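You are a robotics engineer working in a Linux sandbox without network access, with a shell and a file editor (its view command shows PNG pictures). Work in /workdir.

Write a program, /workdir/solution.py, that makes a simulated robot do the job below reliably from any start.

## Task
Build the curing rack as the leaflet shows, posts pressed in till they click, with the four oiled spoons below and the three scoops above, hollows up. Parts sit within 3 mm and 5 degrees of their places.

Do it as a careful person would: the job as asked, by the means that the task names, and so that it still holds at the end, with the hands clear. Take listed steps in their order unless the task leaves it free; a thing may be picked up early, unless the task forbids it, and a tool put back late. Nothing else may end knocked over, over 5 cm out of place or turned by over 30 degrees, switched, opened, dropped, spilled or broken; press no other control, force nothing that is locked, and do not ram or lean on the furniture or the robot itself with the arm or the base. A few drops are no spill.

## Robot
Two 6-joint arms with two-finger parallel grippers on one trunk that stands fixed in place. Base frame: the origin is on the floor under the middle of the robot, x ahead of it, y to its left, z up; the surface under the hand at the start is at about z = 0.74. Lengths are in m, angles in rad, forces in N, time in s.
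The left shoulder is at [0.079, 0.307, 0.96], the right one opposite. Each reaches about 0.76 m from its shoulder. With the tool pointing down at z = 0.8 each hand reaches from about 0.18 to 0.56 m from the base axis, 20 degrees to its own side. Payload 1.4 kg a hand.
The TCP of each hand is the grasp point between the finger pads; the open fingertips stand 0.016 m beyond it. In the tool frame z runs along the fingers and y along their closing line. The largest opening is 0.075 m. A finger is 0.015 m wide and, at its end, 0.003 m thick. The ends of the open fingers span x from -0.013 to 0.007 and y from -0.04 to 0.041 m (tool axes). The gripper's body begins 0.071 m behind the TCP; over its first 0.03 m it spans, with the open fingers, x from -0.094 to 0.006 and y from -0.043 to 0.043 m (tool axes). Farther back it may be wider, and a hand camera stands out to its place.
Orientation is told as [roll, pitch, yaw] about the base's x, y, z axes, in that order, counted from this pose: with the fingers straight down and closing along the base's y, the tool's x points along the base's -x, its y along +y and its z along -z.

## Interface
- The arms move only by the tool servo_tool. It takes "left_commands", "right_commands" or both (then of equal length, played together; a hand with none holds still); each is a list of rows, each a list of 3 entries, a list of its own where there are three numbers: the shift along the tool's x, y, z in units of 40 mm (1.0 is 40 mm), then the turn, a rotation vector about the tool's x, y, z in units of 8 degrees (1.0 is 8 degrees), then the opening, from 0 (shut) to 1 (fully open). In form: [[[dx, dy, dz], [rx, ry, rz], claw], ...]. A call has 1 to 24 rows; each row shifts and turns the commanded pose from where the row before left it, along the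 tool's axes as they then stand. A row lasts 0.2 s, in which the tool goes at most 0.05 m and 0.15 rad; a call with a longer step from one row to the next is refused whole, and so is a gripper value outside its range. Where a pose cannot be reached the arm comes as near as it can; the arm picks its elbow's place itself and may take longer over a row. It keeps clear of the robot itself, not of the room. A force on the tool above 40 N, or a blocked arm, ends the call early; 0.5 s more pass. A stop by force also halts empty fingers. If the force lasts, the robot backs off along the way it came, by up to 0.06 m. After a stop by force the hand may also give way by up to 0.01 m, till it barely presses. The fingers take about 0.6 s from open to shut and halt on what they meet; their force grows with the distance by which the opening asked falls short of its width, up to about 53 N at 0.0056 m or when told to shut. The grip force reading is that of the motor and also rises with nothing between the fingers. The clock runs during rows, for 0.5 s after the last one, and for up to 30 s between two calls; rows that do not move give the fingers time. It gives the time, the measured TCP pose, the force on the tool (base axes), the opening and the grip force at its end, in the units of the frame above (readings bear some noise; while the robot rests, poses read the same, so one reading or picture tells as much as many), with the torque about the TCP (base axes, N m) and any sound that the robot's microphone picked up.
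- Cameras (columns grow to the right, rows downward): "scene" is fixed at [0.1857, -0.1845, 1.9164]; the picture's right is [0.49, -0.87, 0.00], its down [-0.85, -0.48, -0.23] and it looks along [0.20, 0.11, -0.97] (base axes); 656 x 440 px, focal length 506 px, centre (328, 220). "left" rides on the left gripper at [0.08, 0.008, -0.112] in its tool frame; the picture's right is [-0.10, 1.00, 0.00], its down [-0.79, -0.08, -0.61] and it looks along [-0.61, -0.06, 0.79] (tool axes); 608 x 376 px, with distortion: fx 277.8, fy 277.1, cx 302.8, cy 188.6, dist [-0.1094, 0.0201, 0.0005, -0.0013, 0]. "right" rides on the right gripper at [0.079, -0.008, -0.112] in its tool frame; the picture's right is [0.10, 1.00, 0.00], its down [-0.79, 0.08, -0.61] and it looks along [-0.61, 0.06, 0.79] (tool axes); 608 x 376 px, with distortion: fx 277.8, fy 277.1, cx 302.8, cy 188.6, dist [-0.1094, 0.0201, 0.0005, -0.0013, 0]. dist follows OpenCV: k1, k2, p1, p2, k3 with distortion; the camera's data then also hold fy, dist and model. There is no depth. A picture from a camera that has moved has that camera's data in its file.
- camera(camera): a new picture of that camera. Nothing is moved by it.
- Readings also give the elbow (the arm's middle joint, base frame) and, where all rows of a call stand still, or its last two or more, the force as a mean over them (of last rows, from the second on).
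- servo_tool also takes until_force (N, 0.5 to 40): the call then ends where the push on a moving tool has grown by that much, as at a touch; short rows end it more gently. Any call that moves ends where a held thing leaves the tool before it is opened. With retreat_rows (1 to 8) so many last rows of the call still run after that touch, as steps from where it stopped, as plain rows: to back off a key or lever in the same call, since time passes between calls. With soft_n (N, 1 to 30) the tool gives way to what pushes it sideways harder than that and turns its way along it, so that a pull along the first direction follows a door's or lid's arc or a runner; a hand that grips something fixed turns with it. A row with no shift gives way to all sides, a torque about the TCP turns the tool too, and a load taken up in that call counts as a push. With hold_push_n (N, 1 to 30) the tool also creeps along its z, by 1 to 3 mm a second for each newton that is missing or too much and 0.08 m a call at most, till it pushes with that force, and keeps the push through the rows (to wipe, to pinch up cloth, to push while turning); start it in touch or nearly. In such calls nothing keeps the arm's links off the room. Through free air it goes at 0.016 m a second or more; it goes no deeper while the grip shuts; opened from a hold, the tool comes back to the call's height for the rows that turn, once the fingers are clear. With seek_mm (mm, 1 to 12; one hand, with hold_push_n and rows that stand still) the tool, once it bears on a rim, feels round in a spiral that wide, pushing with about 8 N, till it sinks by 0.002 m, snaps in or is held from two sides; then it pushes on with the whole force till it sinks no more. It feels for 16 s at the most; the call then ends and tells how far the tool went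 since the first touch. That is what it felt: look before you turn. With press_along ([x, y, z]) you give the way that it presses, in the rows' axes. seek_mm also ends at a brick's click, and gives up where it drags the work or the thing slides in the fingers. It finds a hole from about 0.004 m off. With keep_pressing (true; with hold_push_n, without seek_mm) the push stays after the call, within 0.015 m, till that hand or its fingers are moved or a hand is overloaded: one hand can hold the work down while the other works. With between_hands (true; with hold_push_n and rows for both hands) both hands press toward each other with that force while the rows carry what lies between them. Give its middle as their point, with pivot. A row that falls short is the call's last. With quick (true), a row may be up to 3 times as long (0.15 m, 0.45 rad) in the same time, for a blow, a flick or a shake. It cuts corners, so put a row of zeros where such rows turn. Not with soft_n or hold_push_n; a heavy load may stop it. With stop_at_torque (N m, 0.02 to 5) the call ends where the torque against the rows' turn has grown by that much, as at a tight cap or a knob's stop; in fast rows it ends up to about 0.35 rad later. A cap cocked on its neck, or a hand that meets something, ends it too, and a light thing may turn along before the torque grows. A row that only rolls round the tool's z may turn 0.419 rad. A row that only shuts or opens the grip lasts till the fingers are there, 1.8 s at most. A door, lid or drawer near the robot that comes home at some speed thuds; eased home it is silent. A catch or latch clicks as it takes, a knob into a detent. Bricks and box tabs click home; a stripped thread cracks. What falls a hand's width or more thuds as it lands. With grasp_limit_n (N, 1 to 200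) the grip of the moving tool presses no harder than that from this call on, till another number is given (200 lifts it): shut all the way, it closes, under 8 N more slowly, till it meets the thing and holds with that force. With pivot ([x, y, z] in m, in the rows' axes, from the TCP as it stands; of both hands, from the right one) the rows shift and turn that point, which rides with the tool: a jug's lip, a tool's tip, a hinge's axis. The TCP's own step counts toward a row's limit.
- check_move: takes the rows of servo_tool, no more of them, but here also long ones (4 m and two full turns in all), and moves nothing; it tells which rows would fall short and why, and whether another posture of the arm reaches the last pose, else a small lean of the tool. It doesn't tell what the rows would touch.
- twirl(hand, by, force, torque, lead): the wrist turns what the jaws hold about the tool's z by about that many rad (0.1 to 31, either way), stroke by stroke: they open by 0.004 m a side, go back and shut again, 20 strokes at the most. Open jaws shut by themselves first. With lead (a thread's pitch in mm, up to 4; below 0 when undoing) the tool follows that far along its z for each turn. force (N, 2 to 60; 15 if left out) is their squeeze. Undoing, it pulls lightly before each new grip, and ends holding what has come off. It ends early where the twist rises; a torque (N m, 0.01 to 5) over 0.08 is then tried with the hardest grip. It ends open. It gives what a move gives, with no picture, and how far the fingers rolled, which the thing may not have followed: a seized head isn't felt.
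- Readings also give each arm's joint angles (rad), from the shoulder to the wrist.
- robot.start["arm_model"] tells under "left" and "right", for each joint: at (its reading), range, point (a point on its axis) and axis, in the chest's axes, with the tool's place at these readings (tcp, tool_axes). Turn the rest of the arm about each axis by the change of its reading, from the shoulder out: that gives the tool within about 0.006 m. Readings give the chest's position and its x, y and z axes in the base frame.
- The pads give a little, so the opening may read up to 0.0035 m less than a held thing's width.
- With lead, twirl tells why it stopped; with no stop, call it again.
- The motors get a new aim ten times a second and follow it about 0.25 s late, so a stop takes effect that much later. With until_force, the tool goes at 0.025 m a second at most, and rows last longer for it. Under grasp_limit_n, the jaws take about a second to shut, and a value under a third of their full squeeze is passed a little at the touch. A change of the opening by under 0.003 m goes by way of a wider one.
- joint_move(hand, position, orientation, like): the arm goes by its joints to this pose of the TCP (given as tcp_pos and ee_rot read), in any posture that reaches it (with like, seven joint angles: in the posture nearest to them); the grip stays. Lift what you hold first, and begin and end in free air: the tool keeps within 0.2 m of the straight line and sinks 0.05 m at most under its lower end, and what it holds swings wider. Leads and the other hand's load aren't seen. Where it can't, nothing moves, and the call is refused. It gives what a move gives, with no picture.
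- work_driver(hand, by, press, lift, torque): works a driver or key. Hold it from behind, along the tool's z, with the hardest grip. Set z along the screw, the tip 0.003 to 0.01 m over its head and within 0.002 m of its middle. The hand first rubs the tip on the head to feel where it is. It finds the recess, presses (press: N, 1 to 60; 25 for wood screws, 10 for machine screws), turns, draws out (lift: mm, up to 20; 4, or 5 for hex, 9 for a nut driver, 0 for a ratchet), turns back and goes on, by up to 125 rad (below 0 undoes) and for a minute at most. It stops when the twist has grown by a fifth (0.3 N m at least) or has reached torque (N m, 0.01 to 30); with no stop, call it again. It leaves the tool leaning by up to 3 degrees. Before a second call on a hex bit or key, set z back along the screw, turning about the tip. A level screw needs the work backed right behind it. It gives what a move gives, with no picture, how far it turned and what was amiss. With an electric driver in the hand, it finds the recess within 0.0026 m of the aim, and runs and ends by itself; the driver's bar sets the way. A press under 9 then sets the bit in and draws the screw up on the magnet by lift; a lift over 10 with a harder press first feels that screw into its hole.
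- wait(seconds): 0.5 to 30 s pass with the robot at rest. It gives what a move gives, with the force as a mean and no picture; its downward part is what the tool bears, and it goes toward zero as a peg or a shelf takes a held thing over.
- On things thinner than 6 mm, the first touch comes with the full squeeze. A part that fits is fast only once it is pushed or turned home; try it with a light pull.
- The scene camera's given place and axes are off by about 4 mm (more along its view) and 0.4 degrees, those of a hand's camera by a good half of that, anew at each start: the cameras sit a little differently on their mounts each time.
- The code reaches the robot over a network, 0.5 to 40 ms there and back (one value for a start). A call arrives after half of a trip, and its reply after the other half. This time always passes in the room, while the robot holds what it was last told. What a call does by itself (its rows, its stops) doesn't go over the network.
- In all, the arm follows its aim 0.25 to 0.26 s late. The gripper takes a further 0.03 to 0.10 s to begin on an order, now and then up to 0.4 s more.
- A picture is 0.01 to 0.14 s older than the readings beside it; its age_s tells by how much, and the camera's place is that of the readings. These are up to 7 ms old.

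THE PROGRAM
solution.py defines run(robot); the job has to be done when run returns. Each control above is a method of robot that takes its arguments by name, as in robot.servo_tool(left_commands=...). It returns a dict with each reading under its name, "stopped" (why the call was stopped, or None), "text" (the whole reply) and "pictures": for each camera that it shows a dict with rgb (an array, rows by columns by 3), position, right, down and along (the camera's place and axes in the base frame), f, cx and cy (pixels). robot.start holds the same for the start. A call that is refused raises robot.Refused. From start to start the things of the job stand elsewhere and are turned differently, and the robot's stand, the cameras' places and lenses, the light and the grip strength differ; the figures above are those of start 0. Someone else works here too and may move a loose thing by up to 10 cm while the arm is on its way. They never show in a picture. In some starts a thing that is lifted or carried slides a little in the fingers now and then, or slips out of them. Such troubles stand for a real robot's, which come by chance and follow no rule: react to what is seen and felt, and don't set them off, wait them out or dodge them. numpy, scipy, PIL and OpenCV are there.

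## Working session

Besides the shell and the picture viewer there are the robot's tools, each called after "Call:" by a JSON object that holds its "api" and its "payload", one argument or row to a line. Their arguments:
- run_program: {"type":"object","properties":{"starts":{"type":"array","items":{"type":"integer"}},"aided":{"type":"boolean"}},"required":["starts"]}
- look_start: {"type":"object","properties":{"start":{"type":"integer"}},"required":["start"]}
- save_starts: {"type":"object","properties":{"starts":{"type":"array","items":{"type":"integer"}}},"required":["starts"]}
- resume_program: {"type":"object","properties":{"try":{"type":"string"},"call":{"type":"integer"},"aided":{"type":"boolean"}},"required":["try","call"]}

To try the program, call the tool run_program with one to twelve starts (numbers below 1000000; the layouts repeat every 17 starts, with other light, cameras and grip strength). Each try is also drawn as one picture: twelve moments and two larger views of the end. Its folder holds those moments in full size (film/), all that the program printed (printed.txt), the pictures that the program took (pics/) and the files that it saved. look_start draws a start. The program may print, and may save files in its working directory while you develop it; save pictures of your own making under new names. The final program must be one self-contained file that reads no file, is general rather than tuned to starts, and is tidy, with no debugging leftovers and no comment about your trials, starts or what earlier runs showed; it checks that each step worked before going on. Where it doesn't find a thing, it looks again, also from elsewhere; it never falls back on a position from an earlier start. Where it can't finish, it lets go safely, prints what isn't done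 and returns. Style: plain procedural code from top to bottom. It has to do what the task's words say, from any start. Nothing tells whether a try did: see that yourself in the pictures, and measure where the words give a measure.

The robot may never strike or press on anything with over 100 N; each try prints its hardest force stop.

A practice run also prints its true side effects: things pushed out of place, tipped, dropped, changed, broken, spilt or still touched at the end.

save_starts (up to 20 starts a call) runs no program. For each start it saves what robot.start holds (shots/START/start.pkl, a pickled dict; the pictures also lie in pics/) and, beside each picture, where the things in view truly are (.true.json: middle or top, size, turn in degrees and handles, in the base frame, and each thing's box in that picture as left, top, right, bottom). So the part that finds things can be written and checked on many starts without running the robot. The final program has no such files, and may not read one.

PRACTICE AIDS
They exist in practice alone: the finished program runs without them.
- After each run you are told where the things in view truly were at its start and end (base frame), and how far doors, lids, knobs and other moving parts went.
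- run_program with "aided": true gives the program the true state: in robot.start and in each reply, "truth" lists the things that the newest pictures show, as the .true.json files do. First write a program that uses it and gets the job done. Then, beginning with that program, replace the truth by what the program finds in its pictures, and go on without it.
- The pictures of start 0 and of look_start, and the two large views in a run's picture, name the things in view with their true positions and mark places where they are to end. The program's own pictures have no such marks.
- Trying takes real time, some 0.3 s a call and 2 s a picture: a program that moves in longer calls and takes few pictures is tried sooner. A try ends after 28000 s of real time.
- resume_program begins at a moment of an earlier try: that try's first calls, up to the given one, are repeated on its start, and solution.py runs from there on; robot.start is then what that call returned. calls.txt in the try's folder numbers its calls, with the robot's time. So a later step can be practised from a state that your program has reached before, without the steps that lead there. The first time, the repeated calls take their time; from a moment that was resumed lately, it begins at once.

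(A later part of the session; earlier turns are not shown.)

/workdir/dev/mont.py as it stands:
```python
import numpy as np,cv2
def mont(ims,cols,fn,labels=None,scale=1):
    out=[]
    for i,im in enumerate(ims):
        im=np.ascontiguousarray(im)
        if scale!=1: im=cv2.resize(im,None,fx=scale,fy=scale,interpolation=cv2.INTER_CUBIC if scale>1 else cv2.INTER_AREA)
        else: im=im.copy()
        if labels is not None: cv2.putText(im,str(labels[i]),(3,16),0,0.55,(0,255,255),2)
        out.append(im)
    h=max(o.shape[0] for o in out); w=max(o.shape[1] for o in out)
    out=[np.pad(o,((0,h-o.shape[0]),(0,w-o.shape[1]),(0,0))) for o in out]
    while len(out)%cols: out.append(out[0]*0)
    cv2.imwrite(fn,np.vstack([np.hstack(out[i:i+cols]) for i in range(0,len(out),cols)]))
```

```bash
cd /workdir; cat dev/hook.py; cat dev/ed.py; cat dev/body2.py; cat dev/mock.py; ls runs; ls dev
```

```text
# ---- development only
import pickle as _pk, time as _tm, sys as _sys, os as _os, traceback as _tb
np.set_printoptions(precision=1, suppress=True, linewidth=200)
_CAP = 2300
_N = dict(calls=0, looks=0, f=None, t=0)
def _say(*a): print(f"[{_N['calls']} {_N['t']:.0f}s]", *a, file=_N['f'], flush=True)
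class _Rec:
    def __init__(s, r):
        s.r = r; s.start = r.start; s.Refused = r.Refused; s.f = open('log.pkl', 'wb'); s.put('start', {}, r.start)
    def put(s, name, kw, rep):
        rep = dict(rep); rep.pop('text', None) if name == 'camera' else None
        rep['pictures'] = {c: dict(p, rgb=cv2.imencode('.png', p['rgb'], [cv2.IMWRITE_PNG_COMPRESSION, 1])[1]) for c, p in rep.get('pictures', {}).items()}
        _pk.dump((name, kw, rep), s.f); s.f.flush()
    def __getattr__(s, name):
        def f(**kw):
            rep = getattr(s.r, name)(**kw); s.put(name, kw, rep); _N['calls'] += 1; _N['t'] = rep.get('time', _N['t'])
            if _N['t'] > _CAP: raise TimeoutError('cap')
            if rep.get('stopped'): _say('   STOPPED', rep['stopped'])
            if rep.get('heard'): _say('   HEARD', rep['heard'])
            for l in rep.get('text', '').split('\n'):
                if 'out of reach' in l.lower(): _say('   TEXT', l[:200])
            return rep
        return f
def _dump(state, fn, *more):
    _pk.dump((dict(state, robot=None, reply={k: v for k, v in state['reply'].items() if k != 'pictures'}, **({} if fn.startswith('ck') else dict(field=None, table=None, heights=None))),) + more, open(fn, 'wb'))
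def _tw(P): t = twist_of(P); return np.r_[t[:3], t[3:] / DEG]
def _wrap(name):
    def deco(g):
        f = globals()[name]; globals()[name] = lambda *a, **k: g(f, *a, **k)
    return deco
@_wrap('look')
def _(f, state, hand, focus=()):
    before = [(t, t['pose']) for t in focus]; tp = state['tools'][hand]['pose']; _N['looks'] += 1
    _dump(state, f"lk/{_N['calls'] + 1}.pkl", hand, list(focus))
    v = f(state, hand, focus)
    _say('  look', hand, 'tool', _tw(inverse(tp) @ state['tools'][hand]['pose']), *[f"{t['kind']} {_tw(inverse(p) @ t['pose'])}" for t, p in before])
    im = cv2.resize(v['rgb'].clip(0, 255).astype('u1')[:, :, ::-1], None, fx=1.5, fy=1.5, interpolation=cv2.INTER_CUBIC)
    sc = stage(state, v); cam = world_pose(state['tools'][hand]['camera'])
    for i in range(len(sc)):
        e = outline(sc, i, v, cam, 120)
        if e is not None:
            pl, w = edge_peaks(v, e, 3)
            for p, k in zip(e['pixels'], (w * np.exp(-.5 * (pl / .8) ** 2)).max(1)):
                cv2.circle(im, tuple(int(x) for x in np.round(((p + .5) * 1.5 - .5) * 8)), 6, (255, 80, 0) if k > .4 else (0, 0, 255), -1, cv2.LINE_AA, 3)
    cv2.imwrite(f"lk/{_N['calls']}.jpg", im)
    return v
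@_wrap('forget')
def _(f, state, thing): _say('  FORGET', thing['kind'], world_pose(thing)[:3, 3]); return f(state, thing)
@_wrap('settle')
def _(f, state, hand, pose, *a):
    T = state['tools'][hand]; m0 = miss(T, pose); c0 = _N['calls']; _N['quiet'] = 1; f(state, hand, pose, *a); _N['quiet'] = 0
    _say('    settle', m0, '->', miss(T, pose), twist_of(T['pose'] @ inverse(pose))[3:] / DEG, 'n', _N['calls'] - c0, f"e{T['angles'][2]:.2f}")
@_wrap('lower')
def _(f, state, hand, pose):
    T = state['tools'][hand]; m0 = miss(T, pose); _N['quiet'] = 1; r = f(state, hand, pose); _N['quiet'] = 0
    _say('    lower', m0, '->', miss(T, pose), twist_of(T['pose'] @ inverse(pose))[3:] / DEG, 'F', np.array(state['reply'][hand + '_wrist_force'])); return r
@_wrap('slide')
def _(f, state, hand, pose, *a, **k):
    r = f(state, hand, pose, *a, **k); T = state['tools'][hand]
    if _N.get('quiet'): return r
    _say('    slide', pose[:3, 3], 'err', T['pose'][:3, 3] - pose[:3, 3], _tw(inverse(pose) @ T['pose'])[3:], 'F', np.array(state['reply'][hand + '_wrist_force'])); return r
@_wrap('travel')
def _(f, state, hand, pose, *a):
    r = f(state, hand, pose, *a); _say('  travel', hand, pose[:3, 3], r, 'err', state['tools'][hand]['pose'][:3, 3] - pose[:3, 3]); return r
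@_wrap('set_claw')
def _(f, state, hand, opening, **k):
    r = f(state, hand, opening, **k); _say('    claw', round(opening, 1), '->', round(state['tools'][hand]['opening'], 1)); return r
@_wrap('plan_fetch')
def _(f, state, things, goals):
    _dump(state, f"ck{_N['calls']}.pkl"); r = f(state, things, goals)
    if r is None: _say('PLAN NONE', goals[0]['kind'])
    else:
        P = world_pose(r['thing']) @ r['grip']
        _say('PLAN', goals[0]['kind'], goals[0]['pose'][:3, 3], r['hand'], 'at', P[:3, 3], f"tilt {np.arccos(-P[2, 2]) / DEG:.0f} pinch {r['pinch']} w {r['widths'][1]:.1f} cost {r['cost']:.1f} skew {r['skew']:.0f} roll {np.arcsin(P[2, 1]) / DEG:.0f}")
    return r
@_wrap('press')
def _(f, state, hand, goal):
    d = globals()['drive']; T = state['tools'][hand]; p0 = goal_pose(goal)
    def dd(*a, **k):
        r = d(*a, **k); _say('    press', _tw(inverse(p0) @ world_pose(T['held'])), 'F', np.array(state['reply'][hand + '_wrist_force'])); return r
    globals()['drive'] = dd
    try: return f(state, hand, goal)
    finally: globals()['drive'] = d
@_wrap('feel')
def _(f, state, hand, goal):
    r = f(state, hand, goal); _say(f'   feel {r:.1f} of {goal["entry"]}', _tw(inverse(goal_pose(goal)) @ world_pose(state['tools'][hand]['held']))); return r
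@_wrap('put')
def _(f, state, hand, goal):
    t = state['tools'][hand]['held']; r = f(state, hand, goal)
    _say(' put', r, goal['kind'], 'board' if goal['parent'] else 'table', goal['pose'][:3, 3], 'off', np.array(misplacement(t, goal)), 'fast' * t['fast']); return r
@_wrap('do_step')
def _(f, state, goals):
    r = f(state, goals); _say('STEP', goals[0]['kind'], r, *[np.array(misplacement(occupant(state, g, 15), g)) for g in goals if occupant(state, g, 15)]); return r
@_wrap('identify')
def _(f, state, views):
    m = missing(state); f(state, views); _say('IDENTIFY', len(views), m, '->', missing(state))
@_wrap('map_obstacles')
def _(f, state, views):
    f(state, views); _say('SURVEY missing', missing(state))
for _n in ('pick', 'straighten', 'clear_the_way', 'engage', 'line_up', 'set_aside', 'thread', 'lay', 'plug'):
    @_wrap(_n)
    def _(f, *a, _n=_n):
        r = f(*a); _say(' ' + _n, r); return r
@_wrap('stand_upright')
def _(f, state, hand, goal):
    t = state['tools'][hand]['held']; a = _tw(inverse(goal_pose(goal)) @ world_pose(t)); f(state, hand, goal); _say('   upright', a, '->', _tw(inverse(goal_pose(goal)) @ world_pose(t)))
@_wrap('leaning')
def _(f, posts):
    r = f(posts)
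    if posts: _say('  leans', *[lean(p) for p in posts], len(r))
    return r
_run = run
def run(robot):
    cv2.setNumThreads(1); _os.makedirs('lk', exist_ok=True); _N['f'] = open('trace.txt', 'w')
    try: _run(_Rec(robot))
    except Exception: _say(_tb.format_exc()); print(_tb.format_exc()[-150:])
    print('cpu', round(_tm.process_time()), 'calls', _N['calls'], 'looks', _N['looks'])
def sub(p,a,b):
    p='/workdir/src/'+p; s=open(p).read(); assert s.count(a)>=1,(p,a); open(p,'w').write(s.replace(a,b))
def between(p,a,b,new):
    p='/workdir/src/'+p; s=open(p).read(); i=s.index(a); j=s.index(b,i) if b else len(s); open(p,'w').write(s[:i]+new+s[j:])
from dv import *
from scipy.optimize import least_squares
base,D=pickle.load(open('/workdir/dev/bodyD.pkl','rb'))
HP=np.array([d[2] for d in D if d[2] is not None]); CP=np.array([d[1] for d in D if d[2] is None])
HP=HP[(HP[:,0,3]>100)]; CP=CP[CP[:,0,3]>100]
def balls(P,p):
    b=np.array([[p[6],p[7],p[8],p[9]],[p[6],-p[7],p[8],p[9]],[p[10],p[11],p[12],p[13]],[p[14],p[15],p[16],p[17]],[p[14],-p[15],p[16],p[17]],[0,40,10,p[18]],[0,-40,10,p[18]],[-44,0,p[19],p[20]]])
    return np.concatenate([apply(P,b[:,:3]),np.broadcast_to(b[:,3:],(len(P),len(b),1))],-1)
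def box(B,lo,hi):
    d=np.maximum(np.array(lo)-B[...,:3],B[...,:3]-np.array(hi)); return length(np.maximum(d,0))+np.minimum(d.max(-1),0)-B[...,3]
def parts(p,B):
    X,Y,z0,z1,r,zt=p[:6]
    a=box(B,[-300,-Y,z0],[X,Y,z1]); rr=length(B[...,:2]-[60,300])-r; d=np.stack([rr,np.maximum(z1-B[...,2],B[...,2]-zt)],-1); b=length(np.maximum(d,0))+np.minimum(d.max(-1),0)-B[...,3]
    return np.stack([a,b],-1)
def dist(p,P): return parts(p,balls(P,p)).min((-1,-2))
p0=np.array([150,420,60,120,50,260, -70,40,-85,25, 85,0,-119,25, -10,40,-85,25, 10,-170,45.])
f=lambda p:np.r_[dist(p,HP),np.minimum(dist(p,CP),0),(p-p0)*.03]
rng=np.random.default_rng(0); best=None
for k in range(40):
    r=least_squares(f,(p0 if best is None or k%2 else best.x)+rng.normal(0,10,len(p0)),loss='soft_l1',f_scale=1,max_nfev=60)
    if best is None or r.cost<best.cost: best=r
p=best.x; print(best.cost,p.round(1)); d=dist(p,HP); print(np.percentile(d,[0,2,10,50,90,98,100]),np.sort(dist(p,CP))[:8])
H=balls(HP,p); P=parts(p,H)
print(np.unique(P.reshape(len(P),-1).argmin(1),return_counts=True))
for i in np.argsort(-abs(d))[:16]:
    j,k=np.unravel_index(P[i].argmin(),P[i].shape); print(round(d[i],1),HP[i,:3,3].round(),'tilt',round(np.arccos(-HP[i,2,2])/DEG),'ball',j,H[i,j].round(),'part',k,'q',(joint_angles(base,HP[i])[0]/DEG).round())
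from dv import *
class Fake:
    def __init__(s,state):
        s.st=state; s.p={h:joint_frames(T['base'],T['angles'])[-1] for h,T in state['tools'].items()}; s.w=dict(left=75,right=75); s.t=0; s.width=12
    def reply(s):
        r=dict(stopped=None,text='click',time=s.t)
        for h,P in s.p.items():
            r[h+'_tcp_pos']=(P[:3,3]+[0,0,740])/1000; r[h+'_ee_rot']=Rotation.from_matrix((P@turn(1,np.pi))[:3,:3]).as_euler('xyz'); r[h+'_gripper_width']=s.w[h]/1000; r[h+'_wrist_force']=[0,0,0]
        return r
    def servo_tool(s,**k):
        for h in SIDE:
            for d,r,c in k.get(h+'_commands',[]):
                assert length(np.array(d))*40<50 and length(np.array(r))*8*DEG<.15,(d,r)
                s.p[h]=s.p[h]@motion(np.r_[np.array(d)*40,np.array(r)*8*DEG]); s.w[h]=c*75 if c else s.width; s.t+=.2
        s.t+=.5
        return s.reply()
def wrap(name):
    def deco(g):
        f=getattr(sol,name); setattr(sol,name,lambda *a,**k:g(f,*a,**k))
    return deco
out=[]
sol.look=lambda *a,**k:None
sol.press=lambda state,*a:state.update(snaps=state['snaps']+1); sol.look_for=lambda *a:None
@wrap('plan_fetch')
def _(f,state,things,goals,*a):
    p=f(state,things,goals,*a)
    if p is None: out.append('FAIL'+goals[0]['kind']+str([centre(t)[:2].round().tolist() for t in things]))
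    else: out.append(f"{p['thing']['kind'][:3]}:{p['hand'][0]}{p['cost']:.0f}{('s%.0f'%p['skew']+'b'*int(p['widths'][1]>45))*int(p['skew']>0)}")
    return p
@wrap('plan_route')
def _(f,state,tool,pose):
    r=f(state,tool,pose)
    if r is None: out.append(f"NOROUTE{tool['hand'][0]}{tool['pose'][:3,3].round()}{pose[:3,3].round()}{len(ways_out(state,tool,tool['pose']))},{len(ways_out(state,tool,pose))}")
    return r
@wrap('grasp')
def _(f,state,p):
    state['robot'].width=max(sol.closing_width(p['thing']['kind'],inverse(squared(inverse(p['grip']),p)),-60),p['widths'][0]+1); return f(state,p)
@wrap('let_go')
def _(f,state,hand,goal):
    t=state['tools'][hand]['held']
    if not goal['parent'] or goal['entry']==25 or (goal['kind']=='post' and not goal['press']): out.append('>'+'L'*goal.get('leant',0))
    f(state,hand,dict(goal,leant=False))
    if goal.get('leant'):
        P=t['pose']; t['pose']=shift(*middle_of(t)[:2])@turn(2,np.arctan2(P[1,0],P[0,0]))@resting(t['kind'],np.eye(4))
sol.photograph=lambda *a:None; sol.measure=lambda *a,**k:None
for n in ('pick','put'):
    @wrap(n)
    def _(f,*a,n=n):
        r=f(*a)
        if not r: out.append('!'+n)
        return r
def load(run):
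    state,_=pickle.load(open(f'st_{run}.pkl','rb')); state['lost']=[]; state['snaps']=0; state['surveys']=0; state['board']['adrift']=False; [t.update(failures=0,fast=False,missed=[],tumbled=False) for t in state['things'] if t['slot'] is not None]; state['field']=obstacle_field(state['heights'])
    for t in things_of(state,'post'): t['pose']=shift(z=1)@t['pose']
    for h,T in state['tools'].items():
        set_posture(state,h,readings_for(T,reach_for(T,PARK[h])[0]),75); T.update(barred=[],aim=T['angles'],command=joint_frames(T['base'],T['angles'])[-1])
    state['robot']=Fake(state); take_readings(state,state['robot'].reply()); return state
if __name__=='__main__':
  for run in sys.argv[1:]:
    state=load(run); out.clear(); t0=time.process_time(); steps=job_steps(state['board']); out.append(str(missing(state)));sol.clear_the_way(state,steps); out.append('|'); ok=all(sol.do_step(state,g) for g in steps); out.append('OK' if ok else 'NOT DONE')
    print(run[-2:],f"{time.process_time()-t0:.0f}s sim {state['robot'].t:.0f}s",' '.join(out),flush=True)
002_start1
003_start1
004_start1
004_start18
005_start1
005_start10
005_start18
005_start3
006_start34
006_start35
006_start36
006_start37
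006_start38
006_start39
006_start40
006_start41
006_start42
007_start43
007_start44
007_start45
007_start46
007_start47
007_start48
007_start49
007_start50
008_start1
008_start3
009_start3
010_start52
010_start53
010_start54
010_start55
010_start56
010_start57
010_start60
010_start61
011_start1
012_start1
012_start2
012_start3
012_start4
012_start5
012_start6
013_start1
013_start2
013_start5
014_start1
014_start2
015_start53
015_start55
015_start56
015_start57
015_start58
015_start63
015_start64
015_start66
016_start68
016_start73
016_start74
016_start75
016_start76
016_start77
016_start78
016_start79
016_start80
016_start81
016_start83
016_start84
017_start0
40_old.txt
D_005_start1.pkl
D_005_start10.pkl
D_005_start18.pkl
D_005_start3.pkl
J.pkl
__pycache__
an2.py
armfit.py
bench.py
bf.pkl
bfit.py
bias.py
body.py
body2.py
bodyD.pkl
chk.py
cst.py
dbg.py
dv.py
e1.py
e2.py
e3.py
e4.py
e5.py
ed.py
exp1.py
exp2.py
far.pkl
far.py
ffit.py
g_005_start1.pkl
g_005_start10.pkl
g_005_start18.pkl
g_005_start3.pkl
gauge.py
geo.py
held.py
hook.py
hook_x.py
hyp.py
inh.py
jd.py
jl.py
kin.py
lag.py
lay.py
lean.py
lean2.py
lib0.py
lk.py
m2.py
m3.py
mock.py
mont.py
mv.py
o.txt
o1.txt
ortho.py
ov.py
p1.py
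p2.py
p3.py
pfoot.py
pfoot2.py
plot.py
prep.py
probe_body.py
prof
pst.py
rel.py
sfit.py
sfm.py
sfm_005_start1.pkl
sfm_005_start10.pkl
sfm_005_start18.pkl
sfm_005_start3.pkl
slips.py
sol.py
spfit.py
src_v1
st_006_start34.pkl
st_006_start35.pkl
st_006_start36.pkl
st_006_start37.pkl
st_006_start38.pkl
st_006_start39.pkl
st_006_start40.pkl
st_006_start41.pkl
st_006_start42.pkl
st_007_start43.pkl
st_007_start44.pkl
st_007_start45.pkl
st_007_start46.pkl
st_007_start47.pkl
st_007_start48.pkl
st_007_start49.pkl
st_007_start50.pkl
t.py
t1.py
t10.py
t11.py
t12.py
t13.py
t14.py
t15.py
t2.py
t3.py
t4.py
t5.py
t6.py
t7.py
t8.py
t9.py
tfind.py
tplan.py
tr.py
```

```bash
cd /workdir; cp -r src dev/src_v2; cat dev/dv.py dev/chk.py dev/tr.py; cd dev; python chk.py 016_start68 016_start73 016_start74 016_start75 016_start76 016_start77 016_start78 016_start80 016_start81 015_start53 015_start55 015_start56 015_start57 015_start58 2>&1 | tail -40
```

```text
import os; os.environ['OMP_NUM_THREADS']='1'; os.environ['OPENBLAS_NUM_THREADS']='1'
import pickle,numpy as np,cv2,time,types,sys
import sol; from sol import *
from mont import mont
np.set_printoptions(precision=2,suppress=True,linewidth=200)
NAMES={'drip board':'board','oiled spoon':'spoon','oiled scoop':'scoop','rack post':'post'}
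def true_pose(t):
    k=NAMES.get(t['name'],t['name']); c=np.array(t['centre'])*1000
    return k,shift(c[0],c[1],c[2]-740)@turn(2,t['yaw']*DEG)@shift(0,0,-t['size'][2]*500)
def draw(state,view,things=None,scale=2,fits=()):
    im=cv2.resize(view['rgb'].clip(0,255).astype('u1')[:,:,::-1],None,fx=scale,fy=scale,interpolation=cv2.INTER_CUBIC)
    sc=stage(state,view); cam=view['pose'] if 'pose' in view and things=='fixed' else world_pose(state['tools'][view['hand']]['camera'])
    for i,(t,_) in enumerate(sc):
        e=outline(sc,i,view,cam,200)
        if e is None: continue
        pl,w=edge_peaks(view,e,3); s=(w*np.exp(-.5*(pl/.8)**2)).max(1)
        for p,k in zip(e['pixels'],s):
            cv2.circle(im,tuple(int(x) for x in np.round(((p+.5)*scale-.5)*8)),6,(255,80,0) if k>.4 else (0,0,255),-1,cv2.LINE_AA,3)
    return im
def old(name):
    L=pickle.load(open(f'/workdir/runs/{name}/log.pkl','rb')); C=[l for l in L if l['tag']=='cal']
    st=dict(C[0]['read']); f={h:[l for l in C if l['cam']==h][0] for h in SIDE}
    st['pictures']={h:f[h]['pic'] for h in SIDE}
    for h in SIDE:
        for k in('_tcp_pos','_ee_rot'): st[h+k]=f[h]['read'][h+k]
    T={}
    for l in L:
        for t in l['truth']: T[(t['name'],tuple(t['centre']))]=t
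    return L,C,new_state(types.SimpleNamespace(start=st)),list(T.values())
import json,glob
def readlog(run):
    f=open(f'/workdir/runs/{run}/log.pkl','rb')
    while True:
        try: n,kw,r=pickle.load(f)
        except Exception: return
        yield n,kw,r
def unpack(r):
    for p in r.get('pictures',{}).values():
        if p['rgb'].ndim<3: p['rgb']=cv2.imdecode(p['rgb'],1)
    return r
def truth_of(run):
    T={}
    for f in glob.glob(f"/workdir/shots/{int(run.split('start')[1])%17}/pics/*.true.json"):
        for t in json.load(open(f))['things']: T[(t['name'],tuple(t['centre']))]=t
    return list(T.values())
def survey_views(run,n=16):
    V=[]
    for name,kw,r in readlog(run):
        unpack(r)
        if name=='start': state=new_state(types.SimpleNamespace(start=r))
        elif name=='camera':
            V.append(new_view(state,kw['camera'],r['pictures'][kw['camera']]))
            if len(V)==n: break
        else: take_readings(state,r)
    return state,V
def centre(t): s=SHAPES[t['kind']]; return apply(world_pose(t),((s['low']+s['high'])/2)[None])[0]
def yaw_of(P): return np.arctan2(P[1,0],P[0,0])/DEG
def tilt_of(P): return np.arccos(np.clip(P[2,2],-1,1))/DEG
def compare(state,T):
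    b=[t for t in T if t['name']=='drip board'][0]; B=true_pose(b)[1]; E=state['board']['pose']
    if B[1,0]>0: B=B@turn(2,np.pi)
    A=shift(*B[:3,3]-E[:3,3]); out=[]; pairs=[]
    for t in T:
        k,P=true_pose(t); c=np.array(t['centre'])*1000-[0,0,740]; cand=things_of(state,k)
        if not cand: out.append('MISSING '+k); continue
        m=min(cand,key=lambda x:length(apply(A,centre(x)[None])[0]-c))
        if length(apply(A,centre(m)[None])[0]-c)>25: out.append('MISSING '+k)
        else: pairs.append((k,t,m,c))
    a=np.array([centre(m)[:2] for _,_,m,_ in pairs]); c=np.array([c[:2] for *_,c in pairs]); am,cm=a.mean(0),c.mean(0); th=np.angle(((c-cm)@[1,1j]*np.conj((a-am)@[1,1j])).sum())
    A=shift(*cm)@turn(2,th)@shift(*-am); errs=[]
    for k,t,m,c in pairs:
        e=apply(A,centre(m)[None])[0]-c; P=A@world_pose(m); per=360 if k in('spoon','scoop') else 180; dy=(yaw_of(P)-t['yaw']+per/2)%per-per/2 if k not in('spacer','post') else 0; dt=tilt_of(P)-t['tilt']; errs.append(length(e))
        if length(e)>2.5 or abs(dy)>2 or abs(dt)>5: out.append(f"{k}{e.round(1)} dyaw {dy:.1f} tilt {tilt_of(P):.0f}/{t['tilt']}")
    return f'rms {np.sqrt(np.mean(np.square(errs))):.1f} gauge {cm-am} {th/DEG:.2f} '+'; '.join(out)
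def topdown(state,V,z=16):
    P=map_points(z); acc=np.zeros(MAP_SHAPE+(3,)); W=np.zeros(MAP_SHAPE)
    for v in V:
        _,w=look_up(state,v,labels_of(state,v),P); cam=world_pose(recall(state,v)); w=w**2
        acc+=w[...,None]*sample(v['rgb'],project(v,apply(inverse(cam),P)))*np.array([95,110,100])/plain_colour(v['table']); W+=w
    im=(acc/(W[...,None]+1e-30)).clip(0,255).astype('u1')[:,:,::-1].copy()
    if 'heights' in state:
        H=cv2.resize(state['heights'],MAP_SHAPE[::-1],interpolation=cv2.INTER_NEAREST); col=cv2.applyColorMap((H*.9).clip(0,255).astype('u1'),cv2.COLORMAP_JET); im[H>0]=im[H>0]//2+col[H>0]//2
        cv2.drawContours(im,cv2.findContours(cv2.resize((state['table']>0).astype('u1'),MAP_SHAPE[::-1]),0,1)[0],-1,(255,255,0))
    for t in state['things']:
        if t['slot'] is not None: cv2.drawContours(im,cv2.findContours(footprint(t['kind'],world_pose(t),MAP_CORNER,MAP_SHAPE),1,1)[0],-1,(255,0,255))
    return im[::-1,::-1].copy()
_P={}
def pics(run):
    if run not in _P: _P[run]={i:r['pictures'][kw['camera']] for i,(n,kw,r) in enumerate(readlog(run)) if n=='camera'}
    return _P[run]
def rgb_of(run,n):
    p=pics(run)[n]; return cv2.imdecode(p['rgb'],1) if p['rgb'].ndim<3 else p['rgb']
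def lookstate(run,n):
    state,hand,focus=pickle.load(open(f'/workdir/runs/{run}/lk/{n}.pkl','rb')); pic=dict(pics(run)[n],rgb=rgb_of(run,n))
    state['robot']=types.SimpleNamespace(camera=lambda camera:dict(pictures={camera:pic})); return state,hand,focus
def zoom(rgb,x,y,w,h,s,gamma=1):
    im=cv2.resize(np.ascontiguousarray(rgb[max(0,y-h//2):y+h//2,max(0,x-w//2):x+w//2,::-1]).astype('u1'),None,fx=s,fy=s,interpolation=cv2.INTER_CUBIC); return (255*(im/255.)**gamma).astype('u1')
# last true place of each part in the board's axes, against its goal
from dv import *
for run in sys.argv[1:]:
    L=[r.get('truth',[]) for n,kw,r in readlog(run)]
    b=[t for T in L for t in T if t['name']=='drip board'][-1]; B=true_pose(b)[1]
    if B[1,0]>0: B=B@turn(2,np.pi)
    out=[]
    for kind,name,spots,v,z in (('spoon','oiled spoon',SPOON_SPOTS,-17.5,38),('scoop','oiled scoop',SCOOP_SPOTS,9.5,90)):
        for u in spots:
            for T in L[::-1]:
                bb=[t for t in T if t['name']=='drip board']; Bk=B
                if bb:
                    Bk=true_pose(bb[0])[1]
                    if Bk[1,0]>0: Bk=Bk@turn(2,np.pi)
                c=[(apply(inverse(Bk),(np.array(t['centre'])*1000-[0,0,740])[None])[0]-[u,v,z],t) for t in T if t['name']==name]
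                c=[(e,t) for e,t in c if length(e)<24]
                if c:
                    e,t=c[0]; out.append(f"{kind[:2]}[{e[0]:.1f} {e[1]:.1f} {e[2]:.0f} y{(t['yaw']-yaw_of(Bk)-90+180)%360-180:.0f} t{t['tilt']}]"+'!'*bool(length(e)>2.5 or t['tilt']>3)); break
            else: out.append(kind[:2]+'[none]!')
    print(run,*out)
import sys,re
from dv import *
run,a,b=sys.argv[1],int(sys.argv[2]),int(sys.argv[3]); names=sys.argv[4:]
T={}
if names:
  for i,(n,kw,r) in enumerate(readlog(run)):
    if i>b: break
    if i>=a: T[i]=' '.join(f"<{t['centre'][0]*1000:.0f} {t['centre'][1]*1000:.0f} {t['centre'][2]*1000-740:.0f} y{t['yaw']:.0f} t{t['tilt']}>" for nm in names for t in r.get('truth',[]) if t['name']==nm)
last=None
for l in open(f'/workdir/runs/{run}/trace.txt'):
    m=re.match(r'\[(\d+) (\d+)s\] (.*)',l)
    if m and a<=int(m[1])<=b:
        s=re.sub(r'\s+',' ',m[3]).replace('[ ','[').replace(' ]',']').replace('-0. ','0 ').replace('. ',' ').replace('-0.]','0]').replace('.]',']').replace('[0 0 0 0 0 0]','0')
        t=T.get(int(m[1]),''); print(m[1],s[:170],t if t!=last else ''); last=t
016_start68 sp[-0.3 1.5 0 y1 t0] sp[0.9 0.2 0 y1 t0] sp[1.0 -0.2 0 y1 t0] sp[0.9 1.5 0 y1 t0] sc[-1.6 1.0 0 y-1 t0] sc[-1.5 0.4 0 y-2 t0] sc[-0.3 -2.1 0 y-1 t0]
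016_start73 sp[-0.7 0.1 0 y0 t0] sp[0.4 0.3 0 y0 t0] sp[-0.6 -0.4 0 y1 t0] sp[-0.6 -1.1 0 y0 t0] sc[-0.7 0.8 0 y0 t0] sc[-0.7 -0.5 0 y0 t0] sc[0.4 2.2 0 y-1 t0]
016_start74 sp[0.3 1.2 0 y1 t0] sp[0.3 -0.9 0 y0 t0] sp[0.3 -0.1 0 y1 t0] sp[0.3 0.8 0 y0 t0] sc[-0.2 -0.7 0 y0 t0] sc[-0.2 0.5 0 y0 t0] sc[-0.2 0.7 0 y-1 t0]
016_start75 sp[0.3 0.1 0 y1 t0] sp[0.4 0.3 0 y1 t0] sp[0.4 0.6 0 y1 t0] sp[-0.6 -0.1 0 y1 t0] sc[-0.6 1.8 0 y-1 t0] sc[-0.6 1.5 0 y0 t0] sc[-0.6 0.2 0 y0 t0]
016_start76 sp[-2.0 -0.5 0 y-1 t0] sp[-1.0 -0.2 0 y0 t0] sp[-0.9 0.2 0 y0 t0] sp[-1.8 -0.4 0 y-1 t0] sc[-0.5 1.0 0 y0 t0] sc[-1.5 0.6 0 y0 t0] sc[-1.4 0.1 0 y-1 t0]
016_start77 sp[-0.3 0.8 0 y3 t4]! sp[-0.3 0.9 0 y0 t0] sp[0.7 1.0 0 y1 t0] sp[0.7 0.2 0 y1 t0] sc[-0.8 1.7 0 y0 t3] sc[-0.8 0.5 0 y-1 t1] sc[-0.8 2.4 0 y-2 t0]
016_start78 sp[-1.7 -0.8 0 y0 t0] sp[-0.5 2.4 0 y1 t0] sp[-0.6 -0.4 0 y0 t0] sp[-0.6 -0.1 0 y0 t0] sc[-0.7 0.8 0 y0 t0] sc[-0.7 -0.5 0 y0 t0] sc[-0.6 0.2 0 y0 t0]
016_start80 sp[-0.3 0.8 0 y1 t0] sp[0.7 -0.1 0 y1 t0] sp[-0.3 1.1 0 y0 t0] sp[-0.3 0.2 0 y1 t0] sc[0.2 0.7 0 y0 t0] sc[-0.8 0.5 0 y0 t1] sc[-0.8 0.4 0 y-1 t0]
016_start81 sp[-0.2 -0.2 0 y0 t0] sp[0.3 -0.2 0 y1 t0] sp[-0.1 0.9 0 y1 t0] sp[-0.4 2.0 0 y0 t0] sc[-0.8 -3.1 0 y0 t0]! sc[0.5 1.5 0 y-3 t1] sc[-1.0 0.5 0 y0 t0]
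015_start53 sp[none]! sp[none]! sp[none]! sp[none]! sc[none]! sc[none]! sc[none]!
015_start55 sp[-0.2 0.3 0 y0 t0] sp[-0.8 2.1 0 y0 t0] sp[-0.6 0.9 0 y0 t0] sp[-0.6 -1.4 0 y0 t0] sc[-1.2 1.6 0 y-1 t0] sc[-0.1 -0.4 0 y-1 t0] sc[-0.6 0.7 0 y0 t0]
015_start56 sp[-0.6 1.1 0 y0 t0] sp[0.4 0.3 0 y0 t0] sp[0.4 0.6 0 y0 t0] sp[-0.6 -0.1 0 y0 t0] sc[none]! sc[none]! sc[-1.6 0.3 0 y-1 t0]
015_start57 sp[0.3 1.2 0 y1 t0] sp[-0.7 1.0 0 y0 t0] sp[0.3 1.9 0 y0 t0] sp[-0.7 -1.2 0 y0 t0] sc[none]! sc[none]! sc[none]!
015_start58 sp[none]! sp[none]! sp[none]! sp[none]! sc[none]! sc[none]! sc[none]!
```

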